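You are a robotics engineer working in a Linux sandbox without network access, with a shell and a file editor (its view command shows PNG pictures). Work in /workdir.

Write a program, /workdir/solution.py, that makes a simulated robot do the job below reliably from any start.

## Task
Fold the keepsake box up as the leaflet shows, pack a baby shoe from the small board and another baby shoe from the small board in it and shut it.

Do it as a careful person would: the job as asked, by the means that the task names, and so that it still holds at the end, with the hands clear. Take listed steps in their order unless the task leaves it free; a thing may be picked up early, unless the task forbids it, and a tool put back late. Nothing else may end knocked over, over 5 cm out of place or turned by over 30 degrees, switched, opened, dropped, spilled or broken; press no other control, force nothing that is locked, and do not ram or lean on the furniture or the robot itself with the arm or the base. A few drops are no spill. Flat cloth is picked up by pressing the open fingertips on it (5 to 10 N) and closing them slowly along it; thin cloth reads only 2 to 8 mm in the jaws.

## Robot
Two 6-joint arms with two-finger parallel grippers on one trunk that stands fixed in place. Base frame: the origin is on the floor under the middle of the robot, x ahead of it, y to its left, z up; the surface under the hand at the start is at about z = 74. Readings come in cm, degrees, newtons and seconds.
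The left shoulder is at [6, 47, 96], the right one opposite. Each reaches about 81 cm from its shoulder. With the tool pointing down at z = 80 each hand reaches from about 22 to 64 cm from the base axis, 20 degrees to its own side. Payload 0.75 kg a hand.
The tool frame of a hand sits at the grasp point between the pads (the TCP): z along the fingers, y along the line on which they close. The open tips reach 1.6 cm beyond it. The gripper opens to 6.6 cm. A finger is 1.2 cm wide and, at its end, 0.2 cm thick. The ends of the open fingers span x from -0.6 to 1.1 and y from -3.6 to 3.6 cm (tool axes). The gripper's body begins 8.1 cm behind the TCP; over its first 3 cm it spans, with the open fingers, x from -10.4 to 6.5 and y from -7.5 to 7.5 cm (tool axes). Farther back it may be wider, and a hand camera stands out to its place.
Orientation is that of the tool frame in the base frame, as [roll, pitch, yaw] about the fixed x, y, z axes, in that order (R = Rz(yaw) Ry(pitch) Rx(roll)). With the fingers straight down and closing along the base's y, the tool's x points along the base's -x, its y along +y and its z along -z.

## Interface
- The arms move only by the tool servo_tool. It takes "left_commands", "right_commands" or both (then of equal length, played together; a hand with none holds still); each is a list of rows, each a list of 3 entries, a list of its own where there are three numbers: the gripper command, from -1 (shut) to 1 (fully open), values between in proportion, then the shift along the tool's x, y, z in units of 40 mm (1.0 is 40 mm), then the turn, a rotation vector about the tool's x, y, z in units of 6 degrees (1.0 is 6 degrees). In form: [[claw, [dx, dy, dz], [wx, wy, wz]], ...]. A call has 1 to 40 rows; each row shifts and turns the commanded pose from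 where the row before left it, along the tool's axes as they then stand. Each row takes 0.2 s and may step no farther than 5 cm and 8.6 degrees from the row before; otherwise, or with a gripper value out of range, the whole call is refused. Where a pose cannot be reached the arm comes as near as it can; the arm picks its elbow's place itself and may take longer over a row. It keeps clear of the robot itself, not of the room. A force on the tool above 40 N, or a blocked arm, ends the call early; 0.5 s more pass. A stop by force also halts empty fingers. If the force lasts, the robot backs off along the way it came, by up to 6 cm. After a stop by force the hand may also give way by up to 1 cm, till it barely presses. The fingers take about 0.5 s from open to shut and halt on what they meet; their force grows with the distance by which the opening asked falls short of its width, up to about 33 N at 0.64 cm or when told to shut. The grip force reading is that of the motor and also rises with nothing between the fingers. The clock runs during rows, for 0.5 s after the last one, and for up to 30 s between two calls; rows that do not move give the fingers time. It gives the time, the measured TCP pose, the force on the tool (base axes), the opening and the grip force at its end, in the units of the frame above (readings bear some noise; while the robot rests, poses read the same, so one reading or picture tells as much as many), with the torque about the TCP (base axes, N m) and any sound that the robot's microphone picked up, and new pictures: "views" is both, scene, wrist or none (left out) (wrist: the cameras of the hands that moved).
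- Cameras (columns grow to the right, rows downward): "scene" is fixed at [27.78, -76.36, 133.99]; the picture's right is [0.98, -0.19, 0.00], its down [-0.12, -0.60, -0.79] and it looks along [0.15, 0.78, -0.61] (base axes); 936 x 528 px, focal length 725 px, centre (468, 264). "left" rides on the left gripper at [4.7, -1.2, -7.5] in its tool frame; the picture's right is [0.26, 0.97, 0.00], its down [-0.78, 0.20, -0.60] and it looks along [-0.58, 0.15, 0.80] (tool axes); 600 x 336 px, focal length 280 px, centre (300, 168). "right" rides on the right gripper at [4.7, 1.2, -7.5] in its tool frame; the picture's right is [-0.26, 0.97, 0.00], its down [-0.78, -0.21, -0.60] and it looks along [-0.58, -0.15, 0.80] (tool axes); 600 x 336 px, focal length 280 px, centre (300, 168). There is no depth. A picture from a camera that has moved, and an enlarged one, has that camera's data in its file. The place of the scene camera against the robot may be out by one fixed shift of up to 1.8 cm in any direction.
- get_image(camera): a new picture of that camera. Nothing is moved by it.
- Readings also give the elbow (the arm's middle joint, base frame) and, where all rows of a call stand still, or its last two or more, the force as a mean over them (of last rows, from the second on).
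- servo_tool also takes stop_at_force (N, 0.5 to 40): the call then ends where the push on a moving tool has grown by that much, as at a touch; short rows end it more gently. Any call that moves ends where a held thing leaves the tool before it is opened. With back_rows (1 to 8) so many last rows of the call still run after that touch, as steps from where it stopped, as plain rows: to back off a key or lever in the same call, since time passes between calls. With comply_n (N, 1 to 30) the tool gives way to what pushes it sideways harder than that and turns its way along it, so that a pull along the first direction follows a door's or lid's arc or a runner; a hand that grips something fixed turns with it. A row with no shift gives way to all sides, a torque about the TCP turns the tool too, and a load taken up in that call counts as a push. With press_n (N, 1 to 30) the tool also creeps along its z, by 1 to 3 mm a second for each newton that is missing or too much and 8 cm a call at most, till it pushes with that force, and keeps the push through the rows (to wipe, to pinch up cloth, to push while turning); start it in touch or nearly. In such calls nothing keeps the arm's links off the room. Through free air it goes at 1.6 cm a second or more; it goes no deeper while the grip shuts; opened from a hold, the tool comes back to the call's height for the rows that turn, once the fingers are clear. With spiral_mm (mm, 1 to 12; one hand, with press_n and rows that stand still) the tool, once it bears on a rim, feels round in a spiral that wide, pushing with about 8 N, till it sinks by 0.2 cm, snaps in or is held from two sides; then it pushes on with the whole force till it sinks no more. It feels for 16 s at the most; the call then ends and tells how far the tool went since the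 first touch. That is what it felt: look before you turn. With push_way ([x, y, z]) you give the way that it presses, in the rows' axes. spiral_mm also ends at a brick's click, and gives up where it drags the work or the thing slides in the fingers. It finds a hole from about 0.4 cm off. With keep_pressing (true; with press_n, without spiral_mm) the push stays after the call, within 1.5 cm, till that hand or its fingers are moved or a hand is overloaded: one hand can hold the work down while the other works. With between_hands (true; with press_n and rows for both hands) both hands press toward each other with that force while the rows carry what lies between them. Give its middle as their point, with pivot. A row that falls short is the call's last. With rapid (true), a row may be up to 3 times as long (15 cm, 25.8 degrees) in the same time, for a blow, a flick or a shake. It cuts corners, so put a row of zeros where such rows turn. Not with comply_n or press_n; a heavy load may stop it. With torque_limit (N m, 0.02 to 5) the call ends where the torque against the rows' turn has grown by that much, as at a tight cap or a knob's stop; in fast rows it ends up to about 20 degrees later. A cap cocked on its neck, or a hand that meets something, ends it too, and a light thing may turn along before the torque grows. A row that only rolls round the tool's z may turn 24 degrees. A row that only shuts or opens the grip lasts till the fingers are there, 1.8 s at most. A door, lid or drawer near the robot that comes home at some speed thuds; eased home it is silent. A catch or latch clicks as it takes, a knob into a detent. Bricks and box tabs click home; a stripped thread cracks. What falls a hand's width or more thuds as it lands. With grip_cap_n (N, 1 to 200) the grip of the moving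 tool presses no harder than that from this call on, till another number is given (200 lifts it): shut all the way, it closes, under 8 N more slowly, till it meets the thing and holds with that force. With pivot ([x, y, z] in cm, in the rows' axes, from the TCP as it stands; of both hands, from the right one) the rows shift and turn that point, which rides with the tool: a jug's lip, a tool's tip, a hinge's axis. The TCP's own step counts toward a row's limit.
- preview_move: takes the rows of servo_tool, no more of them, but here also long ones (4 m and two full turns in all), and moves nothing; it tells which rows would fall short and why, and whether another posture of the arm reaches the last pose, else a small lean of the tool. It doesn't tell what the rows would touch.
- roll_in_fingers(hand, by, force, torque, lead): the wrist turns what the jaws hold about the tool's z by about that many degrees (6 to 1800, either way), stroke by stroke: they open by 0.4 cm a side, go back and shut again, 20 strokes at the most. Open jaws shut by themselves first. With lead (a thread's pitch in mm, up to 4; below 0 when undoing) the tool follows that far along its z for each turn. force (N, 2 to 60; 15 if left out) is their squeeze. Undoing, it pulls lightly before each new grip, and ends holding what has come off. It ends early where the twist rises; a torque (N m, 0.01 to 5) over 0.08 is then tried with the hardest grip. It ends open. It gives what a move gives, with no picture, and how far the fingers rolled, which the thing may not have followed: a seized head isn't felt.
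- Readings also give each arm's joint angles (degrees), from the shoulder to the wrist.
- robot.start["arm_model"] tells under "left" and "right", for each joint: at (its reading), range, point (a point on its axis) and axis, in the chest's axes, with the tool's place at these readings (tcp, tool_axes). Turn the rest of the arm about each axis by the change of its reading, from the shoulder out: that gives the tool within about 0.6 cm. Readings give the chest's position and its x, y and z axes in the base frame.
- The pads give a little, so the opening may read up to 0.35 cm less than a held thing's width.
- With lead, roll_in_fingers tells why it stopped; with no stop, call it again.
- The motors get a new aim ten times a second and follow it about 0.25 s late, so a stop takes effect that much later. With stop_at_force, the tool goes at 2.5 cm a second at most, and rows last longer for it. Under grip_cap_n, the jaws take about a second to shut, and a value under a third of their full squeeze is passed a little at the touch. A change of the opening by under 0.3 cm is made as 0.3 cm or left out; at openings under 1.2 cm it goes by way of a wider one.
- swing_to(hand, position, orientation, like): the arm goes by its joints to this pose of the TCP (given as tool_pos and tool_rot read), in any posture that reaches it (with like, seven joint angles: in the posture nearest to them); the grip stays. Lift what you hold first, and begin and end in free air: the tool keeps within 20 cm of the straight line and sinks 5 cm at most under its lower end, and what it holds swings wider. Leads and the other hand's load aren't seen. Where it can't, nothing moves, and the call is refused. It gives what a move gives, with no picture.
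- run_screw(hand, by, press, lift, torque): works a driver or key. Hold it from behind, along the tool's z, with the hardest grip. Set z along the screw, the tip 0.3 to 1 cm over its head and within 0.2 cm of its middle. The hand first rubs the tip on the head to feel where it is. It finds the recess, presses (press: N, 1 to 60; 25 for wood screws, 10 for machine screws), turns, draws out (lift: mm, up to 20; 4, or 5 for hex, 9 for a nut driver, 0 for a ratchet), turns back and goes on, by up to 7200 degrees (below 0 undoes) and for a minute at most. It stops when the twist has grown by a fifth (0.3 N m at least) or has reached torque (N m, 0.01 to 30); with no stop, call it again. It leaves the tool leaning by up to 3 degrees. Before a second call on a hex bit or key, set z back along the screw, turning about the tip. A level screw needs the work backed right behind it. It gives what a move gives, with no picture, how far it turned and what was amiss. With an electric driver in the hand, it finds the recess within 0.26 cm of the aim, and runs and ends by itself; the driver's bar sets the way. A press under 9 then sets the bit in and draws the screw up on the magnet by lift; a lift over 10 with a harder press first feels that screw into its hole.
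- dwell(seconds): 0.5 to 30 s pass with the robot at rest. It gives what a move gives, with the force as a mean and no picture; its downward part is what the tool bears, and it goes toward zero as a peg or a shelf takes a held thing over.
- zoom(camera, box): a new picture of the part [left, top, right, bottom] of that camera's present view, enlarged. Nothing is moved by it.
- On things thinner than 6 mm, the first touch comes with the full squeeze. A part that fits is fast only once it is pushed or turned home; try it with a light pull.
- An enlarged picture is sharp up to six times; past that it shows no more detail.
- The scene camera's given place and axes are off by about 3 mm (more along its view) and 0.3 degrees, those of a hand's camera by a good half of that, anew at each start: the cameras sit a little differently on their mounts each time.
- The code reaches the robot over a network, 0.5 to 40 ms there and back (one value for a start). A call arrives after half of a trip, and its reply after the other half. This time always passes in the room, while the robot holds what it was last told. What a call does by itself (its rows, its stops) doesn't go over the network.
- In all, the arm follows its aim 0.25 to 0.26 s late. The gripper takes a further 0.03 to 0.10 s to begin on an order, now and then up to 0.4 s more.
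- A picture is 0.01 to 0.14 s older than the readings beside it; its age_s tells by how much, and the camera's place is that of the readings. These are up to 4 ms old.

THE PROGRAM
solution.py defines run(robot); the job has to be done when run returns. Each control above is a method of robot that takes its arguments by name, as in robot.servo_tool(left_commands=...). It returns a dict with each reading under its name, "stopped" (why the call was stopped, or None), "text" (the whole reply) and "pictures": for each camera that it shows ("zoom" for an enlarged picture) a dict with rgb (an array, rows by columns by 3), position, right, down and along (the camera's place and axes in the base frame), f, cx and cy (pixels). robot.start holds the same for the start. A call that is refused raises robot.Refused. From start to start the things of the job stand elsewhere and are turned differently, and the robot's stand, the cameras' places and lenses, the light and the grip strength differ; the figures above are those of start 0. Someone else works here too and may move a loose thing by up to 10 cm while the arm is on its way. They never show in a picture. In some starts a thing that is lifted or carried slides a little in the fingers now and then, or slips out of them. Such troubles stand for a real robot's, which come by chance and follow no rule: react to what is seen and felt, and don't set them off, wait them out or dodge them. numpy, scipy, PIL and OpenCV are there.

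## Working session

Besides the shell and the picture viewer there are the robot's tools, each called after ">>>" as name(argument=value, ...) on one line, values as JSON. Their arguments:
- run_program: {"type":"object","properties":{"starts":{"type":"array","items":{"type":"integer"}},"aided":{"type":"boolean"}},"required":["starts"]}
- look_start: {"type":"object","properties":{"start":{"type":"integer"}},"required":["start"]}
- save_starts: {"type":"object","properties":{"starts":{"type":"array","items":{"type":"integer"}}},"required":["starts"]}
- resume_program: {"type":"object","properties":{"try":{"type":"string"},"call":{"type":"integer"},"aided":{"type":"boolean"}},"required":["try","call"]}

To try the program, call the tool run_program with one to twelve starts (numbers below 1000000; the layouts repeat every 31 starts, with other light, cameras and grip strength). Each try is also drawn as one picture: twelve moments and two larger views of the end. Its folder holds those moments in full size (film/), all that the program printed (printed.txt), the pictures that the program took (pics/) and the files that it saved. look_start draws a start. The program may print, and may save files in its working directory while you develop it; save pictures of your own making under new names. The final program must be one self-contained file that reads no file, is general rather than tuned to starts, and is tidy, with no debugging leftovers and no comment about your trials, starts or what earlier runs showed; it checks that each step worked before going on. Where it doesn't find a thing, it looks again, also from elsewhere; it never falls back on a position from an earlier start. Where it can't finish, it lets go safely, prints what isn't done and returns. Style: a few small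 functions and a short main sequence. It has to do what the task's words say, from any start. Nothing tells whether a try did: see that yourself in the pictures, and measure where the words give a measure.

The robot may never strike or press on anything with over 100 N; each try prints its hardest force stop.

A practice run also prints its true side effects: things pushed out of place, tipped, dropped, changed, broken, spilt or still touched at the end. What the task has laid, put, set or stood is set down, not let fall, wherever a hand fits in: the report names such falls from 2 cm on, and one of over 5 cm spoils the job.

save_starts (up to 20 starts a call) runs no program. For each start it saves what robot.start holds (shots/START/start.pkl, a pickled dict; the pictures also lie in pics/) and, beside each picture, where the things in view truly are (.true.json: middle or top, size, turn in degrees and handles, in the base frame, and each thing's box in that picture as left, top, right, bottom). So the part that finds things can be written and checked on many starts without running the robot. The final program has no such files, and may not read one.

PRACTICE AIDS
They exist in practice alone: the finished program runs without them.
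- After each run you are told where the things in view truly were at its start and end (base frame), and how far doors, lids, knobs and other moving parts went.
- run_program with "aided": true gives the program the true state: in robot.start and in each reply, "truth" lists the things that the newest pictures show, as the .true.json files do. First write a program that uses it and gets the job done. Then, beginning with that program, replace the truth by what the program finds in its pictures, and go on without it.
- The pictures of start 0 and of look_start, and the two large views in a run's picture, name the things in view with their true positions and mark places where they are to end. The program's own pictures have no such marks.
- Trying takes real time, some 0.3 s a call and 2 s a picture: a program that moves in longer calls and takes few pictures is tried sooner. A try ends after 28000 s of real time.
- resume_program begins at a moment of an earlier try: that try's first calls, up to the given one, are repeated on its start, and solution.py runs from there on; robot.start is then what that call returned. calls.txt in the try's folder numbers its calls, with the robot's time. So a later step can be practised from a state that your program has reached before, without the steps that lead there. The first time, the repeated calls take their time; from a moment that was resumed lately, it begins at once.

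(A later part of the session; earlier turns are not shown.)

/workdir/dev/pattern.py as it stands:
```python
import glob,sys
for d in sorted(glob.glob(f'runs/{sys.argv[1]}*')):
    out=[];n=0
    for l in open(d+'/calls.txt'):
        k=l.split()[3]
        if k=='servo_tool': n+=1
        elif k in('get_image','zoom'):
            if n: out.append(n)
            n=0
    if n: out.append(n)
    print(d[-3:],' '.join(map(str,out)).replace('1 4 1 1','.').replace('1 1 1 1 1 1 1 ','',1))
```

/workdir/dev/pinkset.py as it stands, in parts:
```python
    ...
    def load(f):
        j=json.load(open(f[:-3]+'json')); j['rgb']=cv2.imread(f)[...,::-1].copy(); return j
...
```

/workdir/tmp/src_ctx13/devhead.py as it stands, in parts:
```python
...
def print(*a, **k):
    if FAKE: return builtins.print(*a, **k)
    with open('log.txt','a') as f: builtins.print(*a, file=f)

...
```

View /workdir/tmp/a.png

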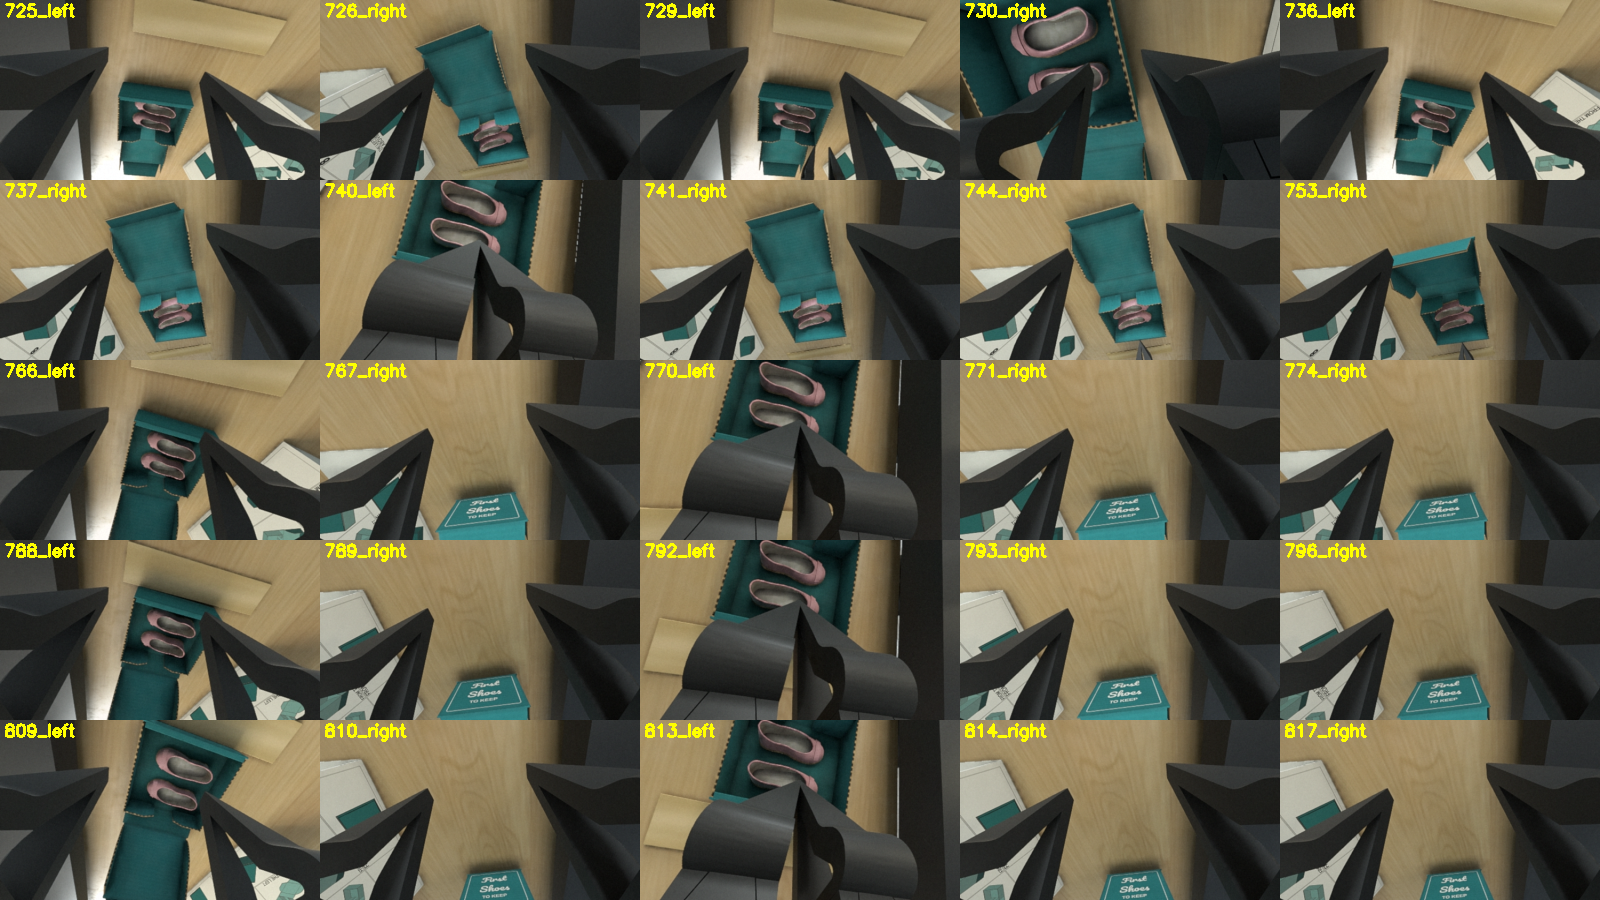

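View /workdir/runs/103_start140/film.png

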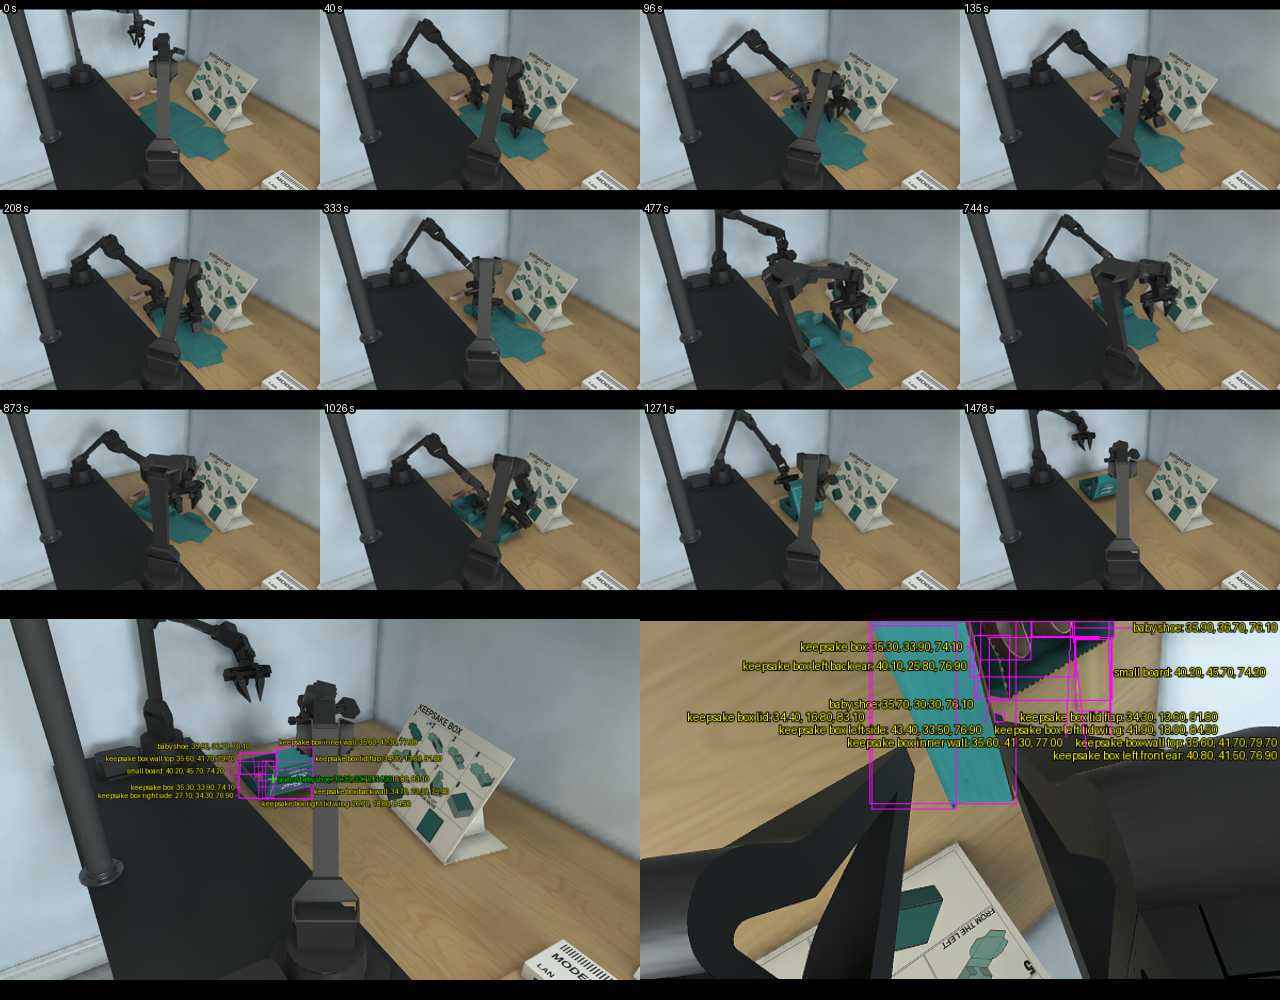

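```bash
cd /workdir; python3 - <<'E'
import cv2,numpy as np,glob,json
d='runs/103_start140/pics/'
ims=[]
for n in ['741_right','744_right','753_right','740_left','766_left','770_left']:
    im=cv2.imread(d+n+'.png')
    if 'right' in n: im=cv2.resize(im[170:336,240:520],None,fx=2.14,fy=2.024,interpolation=cv2.INTER_CUBIC)[:336,:600]
    im=cv2.resize(im,(600,336)); cv2.putText(im,n,(4,16),0,.55,(0,255,255),2); ims.append(im)
cv2.imwrite('tmp/a.png',np.vstack([np.hstack(ims[:3]),np.hstack(ims[3:])]))
for n in ['736_left','737_right','740_left','741_right','766_left','767_right','770_left','788_left','792_left','809_left']:
    print(n,json.load(open(d+n+'.json')).get('position'))
E
ls runs | tail -40 | tr '\n' ' '; sed -n '705,735p' runs/103_start140/calls.txt | tr '\n' ';'
```

```text
736_left [29.34, 23.78, 104.18]
737_right [28.55, -42.42, 103.62]
740_left [36.05, 5.81, 97.06]
741_right [28.48, -42.49, 103.6]
766_left [29.26, 24.16, 103.11]
767_right [28.74, -40.4, 102.37]
770_left [36.68, 15.23, 97.33]
788_left [29.66, 33.25, 103.46]
792_left [37.29, 24.78, 97.19]
809_left [29.96, 34.1, 103.38]
091_start120 091_start121 091_start122 091_start123 092_start114 093_start114 094_start114 095_start114 096_start124 096_start125 096_start126 096_start127 096_start128 096_start129 096_start130 096_start131 096_start132 096_start133 096_start134 096_start145 097_start127 097_start145 098_start127 098_start145 099_start127 100_start127 101_start127 102_start127 103_start135 103_start136 103_start137 103_start138 103_start139 103_start140 103_start141 103_start142 103_start143 103_start144 103_start146 103_start158 705 1234.7 s servo_tool;706 1236.0 s servo_tool;707 1244.2 s servo_tool;708 1245.3 s dwell;709 1245.3 s get_image;710 1245.3 s get_image;711 1252.5 s servo_tool;712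 1253.5 s dwell;713 1253.6 s get_image;714 1253.6 s get_image;715 1256.3 s servo_tool;716 1257.3 s dwell;717 1257.4 s get_image;718 1262.6 s servo_tool;719 1264.0 s servo_tool;720 1265.1 s servo_tool;721 1266.8 s servo_tool;722 1267.9 s servo_tool;723 1269.0 s servo_tool;724 1270.2 s servo_tool;725 1271.3 s servo_tool;726 1272.6 s servo_tool;727 1274.0 s servo_tool;728 1282.2 s servo_tool;729 1283.2 s dwell;730 1283.2 s get_image;731 1283.2 s get_image;732 1290.4 s servo_tool;733 1291.5 s dwell;734 1291.5 s get_image;735 1291.5 s get_image;
```

View /workdir/tmp/a.png

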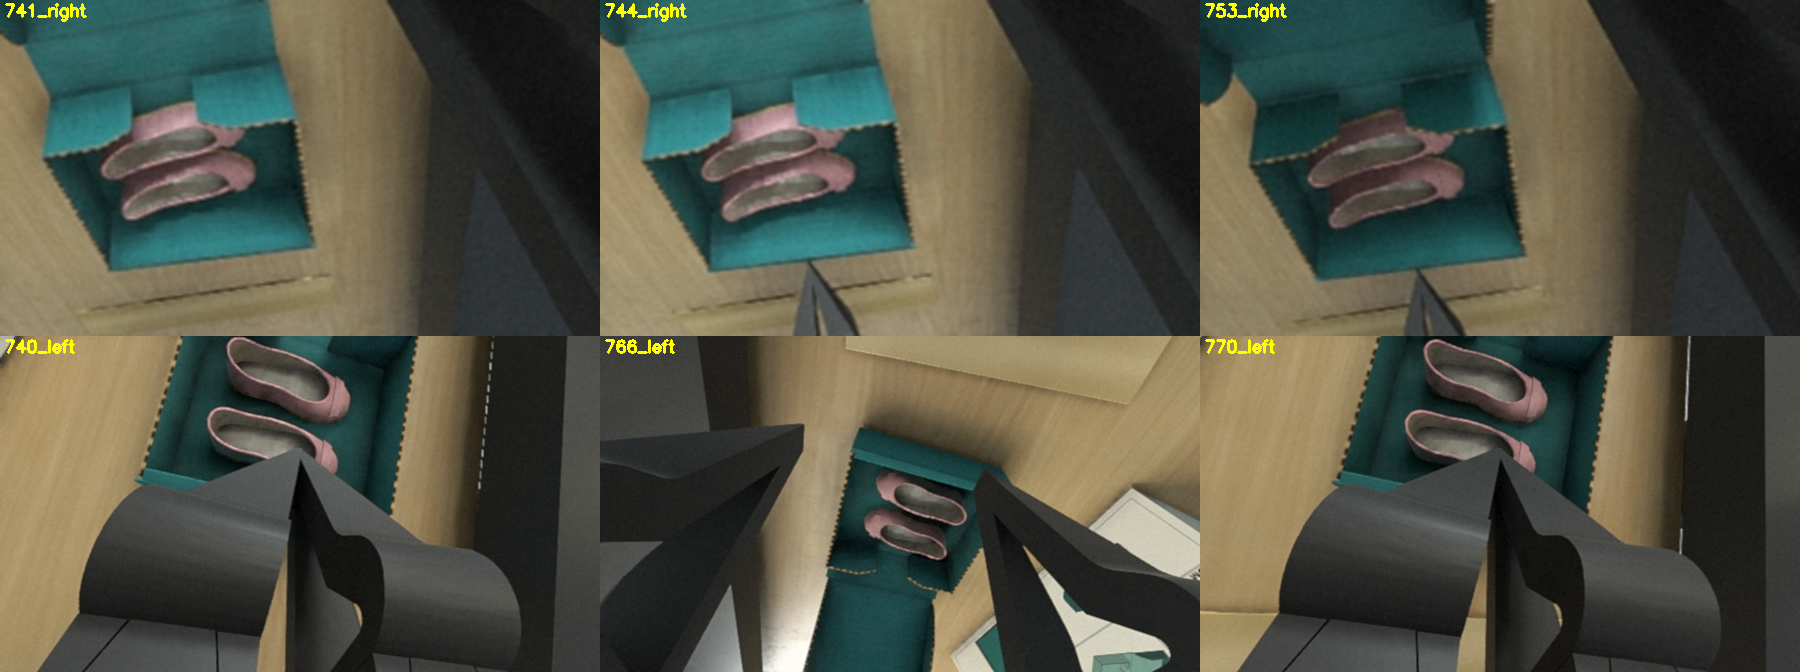

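```bash
cd /workdir; cat src/devhead.py | cut -c1-260; for f in $(ls -t runs/*/log.txt | head -60); do if grep -q "pushing132" $f; then echo $f; grep -B7 -A9 -m1 "behind" $f | cut -c1-250; fi; done 2>/dev/null | head -80
```

```text
import pickle, os, sys
VERB=FAKE=0; FORCE=['']
np.set_printoptions(precision=1, suppress=True, linewidth=200)
NAMES={'right side':'near wall','left side':'far wall','right front ear':'near front ear','left front ear':'far front ear','right back ear':'near back ear','left back ear':'far back ear','front wall':'front','wall top':'top','inner wall':'inner','back wall':'b
OFF0 = {'left': [1.27,0.15,-0.12,-2.45,-1.14,-0.21], 'right': [-0.8,-0.15,-0.03,1.72,0.93,-2.71]}
def truth(r):
    o={}
    for t in r.get('truth') or []:
        if 'now' in t: o[NAMES[t['name'][13:]]]=t['now']
        if t['name']=='keepsake box': o['place']=[*t['centre'][:2],(t['yaw']+360)%360-180]; o['tilt']=t['tilt']
    return o
def short(o): return ' '.join(f"{''.join(w[0] for w in k.split()) if ' ' in k else k}{'g' if 'wing' in k else ''}={v:.0f}" for k,v in o.items() if k!='place' and abs(v)>.9)+f" {o.get('place')}"
RIG=[]; EDGES=[]
def log(tag,arm=None,box=None,only=None):
    r=RIG[0].last; s=''; t=truth(r)
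    if only: t={k:v for k,v in t.items() if k in only or k in('place','tilt')}
    if arm: s=f"{apply(np.linalg.inv(box.frame())@arm.pose(),TIP)} F{np.array(arm.reading('ft_force'))} w{arm.reading('grip_width')}"
    print(f"#{RIG[0].robot.n}",tag,s,short(t))
def snap(name,P=None,half=22,cam='scene'):
    rig=RIG[0]
    if (getattr(rig.robot.r,'fake',0)==1): return
    if cam!='scene': c=rig.robot.get_image(camera=cam)['pictures'][cam]
    else:
        c=rig.start['pictures'].get('scene') or dict(position=np.array([27.78,-76.36,133.99]),right=np.array([.98,-.19,0]),down=np.array([-.12,-.6,-.79]),along=np.array([.15,.78,-.61]),f=725,cx=468,cy=264); D=np.array(P)-c['position']; d=D@c['along']; x,y=D@c[
        c=rig.robot.zoom(camera='scene',box=[int(v) for v in (max(0,x-w),max(0,y-w*.56),min(936,x+w),min(528,y+w*.56))])['pictures']['zoom']
    cv2.imwrite(name+'.png',c['rgb'][...,::-1])
class Counted:
    def __init__(s,r): s.r=r; s.n=0; s.start=r.start; s.Refused=r.Refused; s.known={}; s.shoes=[]
    def __getattr__(s,k):
        def f(**a):
            s.n+=1; o=getattr(s.r,k)(**a); s.known.update(truth(o)); s.shoes=[(*t['centre'],(t['yaw']+180)%180-90,t['tilt']) for t in o.get('truth') or [] if t['name']=='baby shoe'] or s.shoes
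            if o.get('stopped'): print('STOP',s.n,o['stopped'][:150])
            elif k=='servo_tool' and 'short' in o['text']: print('SHORT',s.n,[l for l in o['text'].split('\n') if 'short' in l][0][:200])
            for l in o.get('text','').split('\n'):
                if any(w in l.lower() for w in ('click','sound','heard','thud','microph')): print('SOUND',s.n,l[:200])
            return o
        return f
import builtins
def print(*a, **k):
    if FAKE: return builtins.print(*a, **k)
    with open('log.txt','a') as f: builtins.print(*a, file=f)

ALL=['front', 'top', 'inner','far wall','near wall','far front ear','near front ear','far back ear','near back ear','tilt']
LID = ['back', 'lid', 'flap', 'far wing', 'near wing', 'far wall', 'near wall', 'far back ear', 'near back ear', 'tilt']
runs/098_start145/log.txt
#692 look approach [25, 275] [35.4 -4.3 -0.4] moved [-0.   0.4  0. ] err [-0.2  0.1  0.6]
#695 look bring_over [262] [35.3 -4.3 -0.3] moved [-0.1 -0.   0.1] err [-0.3  0.1  0.7]
#695 hold [-0.   7.8  5.6] F[-0.7  0.5  8.3] w0.0 nw=90 fw=90 nbe=90 fbe=90 flap=54 nwg=92 [35.6, -4.4, -1.0]
#697 clamp [  0.1 -30.2   1.7] F[2.1 0.3 0.2] w0.2 flap=52 fwg=96 nwg=92 nw=90 fw=90 nbe=90 [35.6, -4.4, -1.0]
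#698 lift [  0.2 -14.1  20.9] F[-2.6 -5.   1.2] w0.2 flap=51 lid=24 fwg=96 nwg=92 nw=90 fw=90 nbe=90 [35.6, -4.5, -1.0]
#699 lift [  0.1 -26.2  12.7] F[2.8 0.5 0.9] w0.2 flap=53 lid=12 fwg=96 nwg=92 nw=90 fw=90 nbe=90 [35.6, -4.5, -1.0]
#703 look lift_lid [205] [35.3 -4.1 -0.6] moved [-0.   0.2 -0.3] err [-0.3  0.4  0.4] back:22>25(-0) !lid:0(9)
#704 behind [ -0.  -26.5   6. ] F[-1.5 -1.6  1. ] w0.0 flap=53 lid=10 fwg=96 nwg=92 nw=90 fw=90 back=20 [35.6, -4.5, -1.0]
#705 pushing38 lag0.22 [  0.1 -24.3  10.8] F[-0.5 -0.1 -3. ] w0.0 flap=53 lid=13 fwg=96 nwg=92 nw=90 fw=90 back=30 [35.6, -4.5, -1.0]
#706 pushing52 lag0.22 [  0.1 -21.1  14.1] F[-0.6 -1.  -2.6] w0.0 flap=53 lid=17 fwg=96 nwg=92 nw=90 fw=90 back=39 [35.6, -4.5, -1.0]
#707 pushing66 lag0.36 [  0.1 -17.4  16.4] F[-1.9 -1.3  0.8] w0.0 flap=53 lid=22 fwg=96 nwg=92 nw=90 fw=90 back=49 [35.6, -4.5, -1.0]
#708 pushing80 lag0.50 [  0.1 -13.6  16.2] F[-2.1 -2.3 -0.2] w1.48 flap=53 lid=26 fwg=96 nwg=92 nw=90 fw=90 back=59 [35.6, -4.5, -1.0]
#709 pushing95 lag0.55 [  0.2 -10.4  14.9] F[-2.4 -3.1  0. ] w3.59 lid=25 flap=53 fwg=96 nwg=92 nw=90 back=74 fw=90 [35.6, -4.5, -1.0]
#710 pushing109 lag0.64 [ 0.2 -8.3 12.6] F[-0.4 -1.8  1.4] w5.66 lid=23 fwg=96 nwg=92 flap=53 back=89 fbe=90 nbe=90 [35.6, -4.5, -1.0]
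#711 pushing123 lag0.69 [ 0.3 -7.4 10.4] F[-1.  -1.7  2.9] w6.55 lid=34 back=90 fwg=96 fbe=90 nwg=92 nbe=90 flap=53 [35.6, -4.5, -1.0]
#712 pushing132 lag0.58 [ 0.4 -6.8  9. ] F[ 0.7 -0.9  1.6] w6.59 lid=44 back=90 fbe=90 fwg=96 nbe=90 nwg=92 flap=53 [35.6, -4.5, -1.0]
#713 push [ 0.3 -6.9  8.8] F[-0.2 -1.1  2.5] w6.59 lid=45 back=90 fbe=90 nbe=90 fwg=96 nwg=92 flap=53 [35.6, -4.5, -1.0]
runs/090_start509/log.txt
#929 look approach [29, 266] [35.1 -4.5 -1. ] moved [-0.1  0.3  0.1] err [0.2 0.6 0. ]
#932 look bring_over [265] [35.3 -4.5 -1. ] moved [ 0.1  0.  -0.1] err [ 0.4  0.6 -0. ]
#932 hold [-0.2  7.4  6.1] F[-2.7  1.3 13.8] w0.0 nw=90 fw=90 nbe=90 fbe=89 flap=52 [34.9, -5.1, -1.0]
#934 clamp [ -0.  -30.3   1.4] F[-0.4 -0.4  2.7] w0.2 flap=49 fwg=97 nwg=93 nw=90 fw=90 nbe=90 [35.0, -5.1, -2.0]
#935 lift [ -0.2 -13.9  21. ] F[-3.6 -5.7  3.3] w0.2 flap=50 lid=19 fwg=97 nwg=93 nw=90 fw=90 nbe=90 [35.0, -5.2, -1.0]
#936 lift [ -0.  -26.3  12.7] F[ 2.6  0.8 -0.3] w0.2 flap=51 lid=9 fwg=97 nwg=93 nw=90 fw=90 nbe=90 [35.0, -5.2, -1.0]
#940 look lift_lid [223] [35.3 -4.6 -1.2] moved [ 0.1 -0.1 -0.2] err [ 0.3  0.6 -0.2] back:22>25(0) !lid:0(6)
#941 behind [ -0.2 -26.4   6.1] F[-2.3 -0.1  1.5] w0.0 flap=51 lid=6 nwg=93 fwg=97 nw=90 fw=90 back=21 [35.0, -5.2, -1.0]
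#942 pushing39 lag0.18 [  0.2 -24.1  10.9] F[ 1.4 -0.1 -2.2] w0.0 flap=51 lid=10 fwg=97 nwg=93 nw=90 fw=90 back=32 [35.0, -5.2, -1.0]
#943 pushing53 lag0.17 [  0.1 -21.   14. ] F[-0.6 -0.7 -1.8] w0.0 flap=51 lid=13 fwg=97 nwg=93 nw=90 fw=90 back=42 [35.0, -5.2, -1.0]
#944 pushing67 lag0.47 [  0.1 -17.3  16.2] F[-2.3 -2.   0. ] w0.0 flap=51 lid=17 fwg=97 nwg=93 nw=90 fw=90 back=51 [35.0, -5.2, -1.0]
#945 pushing81 lag0.42 [  0.1 -13.5  16.2] F[-2.  -2.3  0.3] w1.52 flap=51 lid=20 fwg=97 nwg=93 nw=90 fw=90 back=63 [35.0, -5.2, -1.0]
#946 pushing95 lag0.51 [  0.1 -10.4  14.9] F[-1.6 -2.9  0.1] w3.55 lid=19 flap=51 fwg=97 nwg=93 nw=90 fw=90 back=76 [35.0, -5.2, -1.0]
#947 pushing109 lag0.55 [ 0.1 -8.3 12.6] F[-1.  -0.7  1. ] w5.62 lid=18 fwg=97 nwg=93 flap=51 back=90 fbe=90 nbe=90 [35.0, -5.2, -1.0]
#948 pushing123 lag0.50 [ 0.2 -7.2 10.4] F[-1.  -1.3  3.1] w6.6 lid=32 back=90 fwg=97 nwg=93 fbe=90 nbe=90 flap=51 [35.0, -5.2, -1.0]
#949 pushing132 lag0.43 [ 0.3 -6.6  9. ] F[ 1.  -0.2  3.1] w6.6 lid=42 back=90 fbe=90 fwg=97 nbe=90 nwg=93 flap=51 [35.0, -5.2, -1.0]
#950 push [ 0.2 -6.6  8.8] F[0.4 0.3 2.7] w6.6 lid=43 back=90 fbe=90 nbe=90 fwg=97 nwg=93 flap=51 [35.0, -5.2, -1.0]
runs/090_start502/log.txt
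#847 look approach [35, 261] [34.9 -4.5  0.2] moved [-0.2  0.4  0.2] err [0.2 0.1 0.2]
#850 look bring_over [248] [35.1 -4.5  0.2] moved [ 0.1 -0.  -0.1] err [0.4 0.1 0.2]
#850 hold [-0.1  7.6  5.8] F[-0.1  0.8 10.2] w0.0 fw=90 nw=90 fbe=90 nbe=90 flap=53 nwg=92 [34.7, -4.6, 0.0]
#852 clamp [ -0.  -30.2   1.6] F[ 1.1 -1.1  1.3] w0.21 flap=52 fwg=98 nwg=92 fw=90 nw=90 fbe=90 [34.7, -4.6, 0.0]
#853 lift [ -0.  -13.8  21.2] F[-2.7 -5.5  1.4] w0.21 flap=52 lid=20 fwg=98 nwg=92 fw=90 nw=90 fbe=90 [34.8, -4.6, 1.0]
#854 lift [ -0.1 -26.2  12.8] F[ 2.6  2.9 -0.5] w0.21 flap=54 lid=8 fwg=98 nwg=92 fw=90 nw=90 fbe=90 [34.7, -4.6, 0.0]
#858 look lift_lid [236] [35.  -4.3 -0.3] moved [-0.   0.1 -0.5] err [ 0.3  0.3 -0.3] back:22>24(20) !lid:0(6)
#859 behind [  0.  -26.6   6. ] F[-1.7 -0.6  1.1] w0.0 flap=54 lid=7 fwg=98 nwg=92 fw=90 nw=90 back=20 [34.7, -4.6, 0.0]
#860 pushing38 lag0.15 [  0.1 -24.2  10.6] F[ 0.3 -0.6 -2.1] w0.0 flap=54 lid=10 fwg=98 nwg=92 fw=90 nw=90 back=31 [34.7, -4.6, 0.0]
#861 pushing52 lag0.29 [  0.1 -21.2  13.9] F[ 0.1 -0.3 -2.4] w0.0 flap=54 lid=14 fwg=98 nwg=92 fw=90 nw=90 back=41 [34.7, -4.6, 0.0]
#862 pushing66 lag0.44 [ -0.  -17.4  16.2] F[-1.9 -1.5  0. ] w0.0 flap=53 lid=17 fwg=98 nwg=92 fw=90 nw=90 back=51 [34.7, -4.6, 0.0]
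#863 pushing80 lag0.46 [  0.1 -13.5  16.1] F[-2.4 -2.8 -0.3] w1.48 lid=20 flap=53 fwg=98 nwg=92 fw=90 nw=90 back=62 [34.7, -4.6, 0.0]
#864 pushing94 lag0.51 [  0.1 -10.2  14.7] F[-2.  -2.7  0.9] w3.57 lid=19 flap=53 fwg=98 nwg=92 fw=90 nw=90 back=78 [34.7, -4.6, 0.0]
#865 pushing109 lag0.64 [-0.  -8.2 12.5] F[-0.7 -1.8  2.4] w5.68 lid=19 fwg=98 nwg=92 flap=53 back=90 fbe=90 nbe=90 [34.7, -4.6, 0.0]
#866 pushing123 lag0.57 [ 0.1 -7.2 10.2] F[-1.3 -2.3  2.7] w6.59 lid=34 back=90 fwg=98 fbe=90 nwg=92 nbe=90 flap=53 [34.7, -4.6, 0.0]
#867 pushing132 lag0.31 [ 0.1 -6.4  8.9] F[ 0.8 -0.5  3.2] w6.59 lid=45 back=90 fbe=90 nbe=90 fwg=98 flap=53 nwg=92 [34.7, -4.6, 0.0]
#868 push [ 0.  -6.5  8.7] F[0.3 0.1 2.2] w6.59 lid=45 back=90 fbe=90 nbe=90 fwg=98 flap=53 nwg=92 [34.7, -4.6, 0.0]
runs/089_start104/log.txt
#687 look approach [34, 253] [34.7 -3.8 -0.1] moved [-0.1  0.8  0.1] err [ 0.1  1.1 -0.1]
#690 look bring_over [261] [34.7 -3.8 -0. ] moved [-0.1  0.   0.1] err [ 0.1  1.1 -0. ]
#690 hold [-0.2  7.9  4.9] F[0.  0.  0.1] w0.0 nw=90 fw=90 nbe=90 fbe=89 flap=55 [34.6, -4.9, 0.0]
#692 clamp [ -0.  -30.1   1.6] F[0.5 1.1 0.3] w0.2 flap=51 fwg=98 nwg=92 nw=90 fw=90 nbe=90 [34.6, -4.7, 0.0]
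#693 lift [  0.4 -14.   21. ] F[-1.5 -5.2  2.2] w0.2 flap=54 lid=15 fwg=98 nwg=92 nw=90 fw=90 nbe=90 [34.7, -4.5, -1.0]
#694 lift [ -0.1 -25.9  12.9] F[ 1.7  1.1 -0.2] w0.2 flap=54 lid=3 fwg=98 nwg=92 nw=90 fw=90 nbe=90 [34.5, -4.6, 0.0]
#698 look lift_lid [202] [34.7 -3.3 -0.2] moved [ 0.   0.5 -0.1] err [ 0.2  1.3 -0.2] back:22>21(21)
#699 behind [  0.1 -27.    5.1] F[-2.9 -0.2  0.3] w0.0 flap=54 lid=1 fwg=98 nwg=92 nw=90 fw=90 back=22 [34.5, -4.4, 0.0]
#700 pushing35 lag0.21 [ -0.1 -24.5  10. ] F[-0.2 -0.4 -2.2] w0.0 flap=54 lid=4 fwg=98 nwg=92 nw=90 fw=90 back=35 [34.5, -4.4, 0.0]
#701 pushing50 lag0.23 [ -0.2 -21.5  13.4] F[ 0.1 -0.2 -3.3] w0.0 flap=54 lid=7 fwg=98 nwg=92 nw=90 fw=90 back=46 [34.5, -4.4, 0.0]
#702 pushing64 lag0.32 [ -0.1 -17.8  16.1] F[-1.1 -0.9 -1.5] w0.0 flap=54 lid=9 fwg=98 nwg=92 nw=90 fw=90 back=56 [34.5, -4.4, 0.0]
#703 pushing79 lag0.41 [ -0.1 -13.9  16.3] F[-1.7 -2.2  0.4] w1.27 flap=54 lid=11 fwg=98 nwg=92 nw=90 fw=90 back=69 [34.5, -4.4, 0.0]
#704 pushing93 lag0.56 [ -0.1 -10.6  14.9] F[-1.3 -2.2  0.2] w3.44 lid=10 flap=54 fwg=98 nwg=92 nw=90 fw=90 back=84 [34.5, -4.4, 0.0]
#705 pushing108 lag0.63 [-0.1 -8.3 12.6] F[-1.8 -2.7  1.9] w5.5 lid=21 fwg=98 nwg=92 flap=54 back=90 fbe=90 nbe=90 [34.6, -4.4, 0.0]
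#706 pushing122 lag0.64 [-0.  -7.1 10.1] F[-0.4 -1.2  2.9] w6.59 lid=38 back=90 fwg=98 nwg=92 fbe=90 nbe=90 flap=54 [34.7, -4.4, 0.0]
#707 pushing132 lag0.60 [-0.  -6.6  8.7] F[0.5 0.2 3.2] w6.59 lid=49 back=90 nbe=90 fbe=90 fwg=98 nwg=92 flap=54 [34.7, -4.4, 0.0]
#708 push [-0.  -6.6  8.5] F[1.2 0.  3.2] w6.59 lid=50 back=90 nbe=90 fbe=90 fwg=98 nwg=92 flap=54 [34.7, -4.4, 0.0]
runs/089_start573/log.txt
#673 look approach [29, 264] [35.  -4.5 -0.1] moved [-0.1  0.1  0.1] err [-0.5 -0.   0.9]
#676 look bring_over [254] [35.1 -4.4 -0.2] moved [ 0.   0.1 -0. ] err [-0.4  0.1  0.8]
#676 hold [0.  7.3 6.3] F[ 0.9  1.1 11.7] w0.0 fw=90 nw=90 fbe=90 nbe=90 flap=54 [35.5, -4.5, -1.0]
#678 clamp [ -0.  -30.2   1.9] F[ 1.8 -0.9 -0.2] w0.2 flap=52 fwg=99 nwg=91 fw=90 nw=90 fbe=90 [35.5, -4.5, -1.0]
#679 lift [  0.2 -13.8  20.8] F[-2.1 -6.   1.1] w0.2 flap=51 lid=31 fwg=99 nwg=91 fw=90 nw=90 fbe=90 [35.5, -4.5, -1.0]
#680 lift [ -0.1 -26.1  12.9] F[2.9 1.3 0.2] w0.2 flap=53 lid=15 fwg=99 nwg=91 fw=90 nw=90 fbe=90 [35.4, -4.5, -1.0]
#684 look lift_lid [224] [34.9 -4.2 -0.9] moved [-0.2  0.2 -0.8] err [-0.5  0.3  0.1] back:22>25(16) !lid:0(12)
```

```bash
cd /workdir; python3 - <<'E'
import cv2,numpy as np,glob,json,os
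ims=[]
for d in sorted(glob.glob('runs/103_start*'))+sorted(glob.glob('runs/096_start*')):
    fs=sorted(glob.glob(d+'/pics/*.png'),key=lambda f:int(os.path.basename(f).split('_')[0]))
    names=[os.path.basename(f)[:-4] for f in fs]
    # the hold before the lid is lifted: left, right, right, right
    idx=[i for i in range(len(names)-3) if names[i].endswith('left') and all(n.endswith('right') for n in names[i+1:i+4]) and int(names[i].split('_')[0])>600]
    if not idx or '138' in d: continue
    i=idx[0]
    row=[]
    for k in (2,3):
        im=cv2.imread(fs[i+k]); im=cv2.resize(im[236:336,290:450],None,fx=2,fy=2,interpolation=cv2.INTER_CUBIC); cv2.putText(im,d[5:]+' '+names[i+k][:3],(4,16),0,.5,(0,255,255),2); row.append(im)
    ims.append(np.hstack(row))
ims=ims[:18]
while len(ims)%3: ims.append(ims[0]*0)
cv2.imwrite('tmp/a.png',np.vstack([np.hstack(ims[i:i+3]) for i in range(0,len(ims),3)]))
E
```

```text
(no output)
```

View /workdir/tmp/a.png

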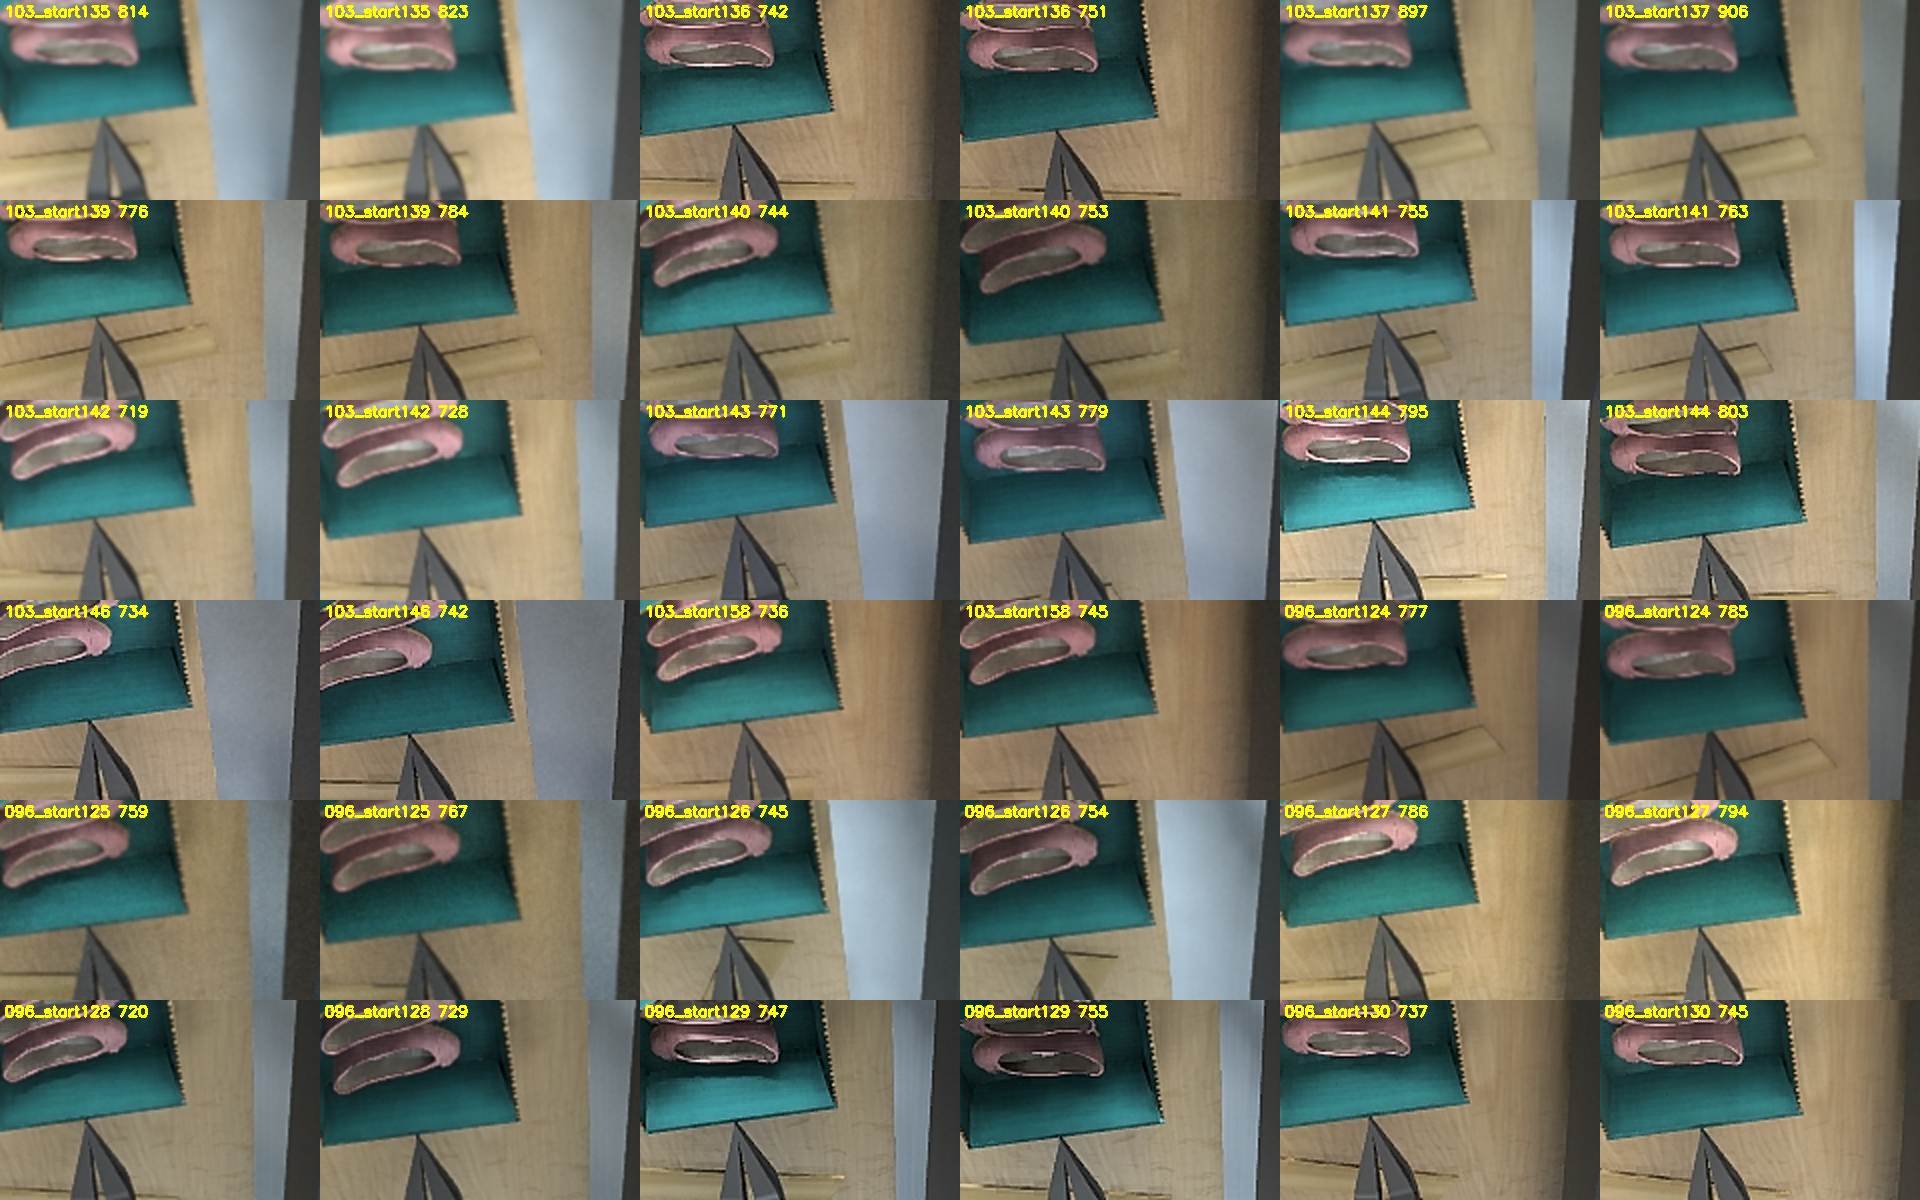

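```bash
cd /workdir; grep -l "jammed" runs/*/log.txt | tr '\n' ' '; echo; for f in $(grep -l "pushing1" runs/*/log.txt); do awk -v f=$f '/pushing1(0|2|3)/{ if (match($0,/ back=[0-9]+/)) { b=substr($0,RSTART+6,RLENGTH-6)+0; if (b<80) print f, $0 } }' $f | head -2; done | cut -c1-230 | head -40
```

```text
(no output)
```

```bash
cd /workdir; python3 - <<'E'
import cv2,numpy as np
d='runs/103_start140/pics/'
ims=[]
for n,b in [('736_left',(200,170,400,310)),('737_right',(280,170,440,282)),('766_left',(200,170,400,310)),('788_left',(200,170,400,310)),('809_left',(200,110,420,264)),('730_right',(40,100,360,324))]:
    im=cv2.imread(d+n+'.png')[b[1]:b[3],b[0]:b[2]]
    im=cv2.resize(im,(620,434),interpolation=cv2.INTER_CUBIC); im=np.clip(im*1.6,0,255).astype(np.uint8); cv2.putText(im,n,(4,16),0,.55,(0,255,255),2); ims.append(im)
cv2.imwrite('tmp/a.png',np.vstack([np.hstack(ims[:3]),np.hstack(ims[3:])]))
E
```

```text
(no output)
```

View /workdir/tmp/a.png

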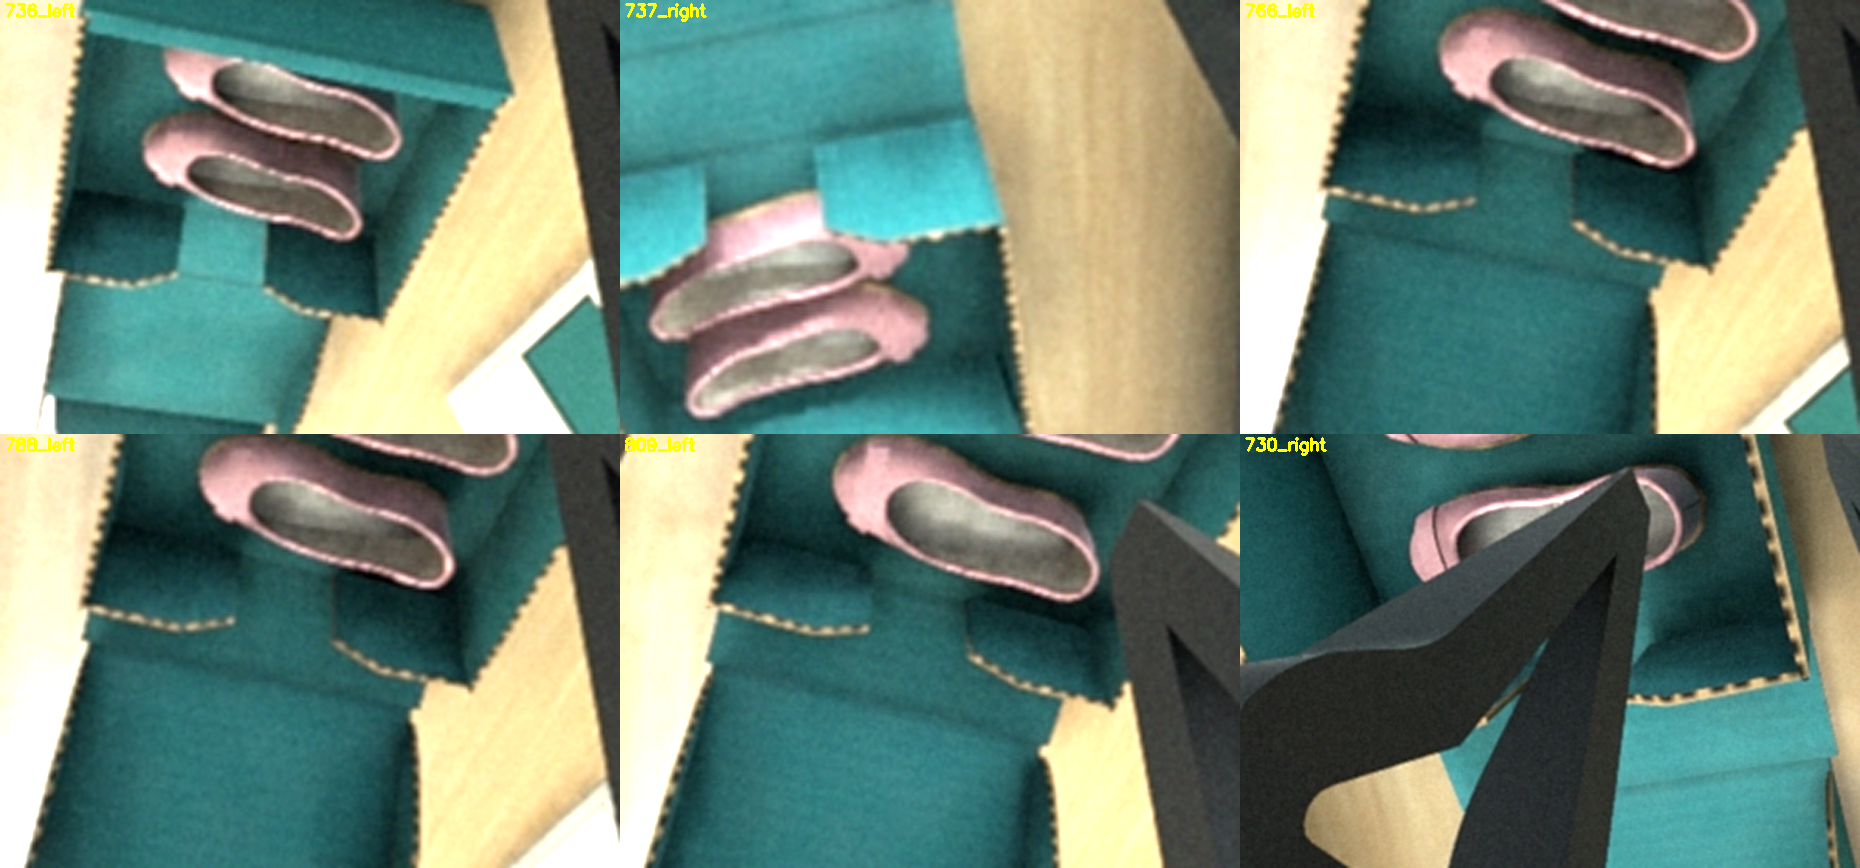

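```bash
cd /workdir; ls runs/103_start138/pics | sed 's/_.*//' | sort -n | uniq | tail -150 | tr '\n' ' '; echo; python3 dev/pattern.py 103 | grep '^138'; cat runs/103_start138/printed.txt; python3 - <<'E'
import glob,os,cv2,numpy as np
fs=sorted(glob.glob('runs/103_start138/pics/*left.png'),key=lambda f:int(os.path.basename(f).split('_')[0]))
fs=[f for f in fs if int(os.path.basename(f).split('_')[0])>640][:30]
ims=[]
for f in fs:
    im=cv2.resize(cv2.imread(f),(380,213),interpolation=cv2.INTER_AREA); cv2.putText(im,os.path.basename(f)[:-4],(4,16),0,.55,(0,255,255),2); ims.append(im)
while len(ims)%5: ims.append(ims[0]*0)
cv2.imwrite('tmp/a.png',np.vstack([np.hstack(ims[i:i+5]) for i in range(0,len(ims),5)]))
E
ls dev
```

```text
134 135 139 140 143 197 198 201 202 209 210 214 215 218 271 272 276 277 283 284 288 289 292 304 305 308 309 312 324 325 328 329 336 337 340 341 344 355 356 360 361 367 368 371 372 375 387 388 391 392 398 399 403 404 407 457 458 462 463 466 494 495 498 499 504 505 508 509 516 517 520 521 527 528 531 532 535 586 587 590 591 598 599 602 603 607 657 658 661 662 668 669 672 673 677 720 721 724 725 728 731 734 744 745 748 751 754 760 761 764 767 771 777 778 781 784 787 793 794 797 800 803 809 810 813 816 819 826 827 830 833 834 840 841 844 847 855 863 864 867 870 874 880 881 884 887 890 898 906 907 
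138 11 1 7 1 7 1 7 1 7 1 8 1 1 46 . 47 . 7 1 1 7 . 7 . 7 . 47 1 1 25 1 3 1 4 . 47 1 5 1 1 47 . 40 1 1 1 1 8 1 1 . . . . . 4 1 1 6 6 1 1 . 1 6 6 2
Not done: pack the shoes, shut the box (the left hand cannot reach [ 23. -10.  92.]).
b.sh
base.py
e1.py
e2.py
e3.py
e4.py
e5.py
e6.py
e7.py
e8.py
fake.py
final.py
fit0.py
fit1.py
geom.py
l.sh
lid.sh
load.py
mk.sh
mont.py
pattern.py
pinch_ear.txt
pinkbad.py
pinkdiff.py
pinkeval.py
pinkeval2.py
pinkset.py
pinkshow.py
res.sh
sheet.py
shoecheck.py
show.py
smoke.py
srch.py
steps_ctx6.py
t.sh
trace.py
```

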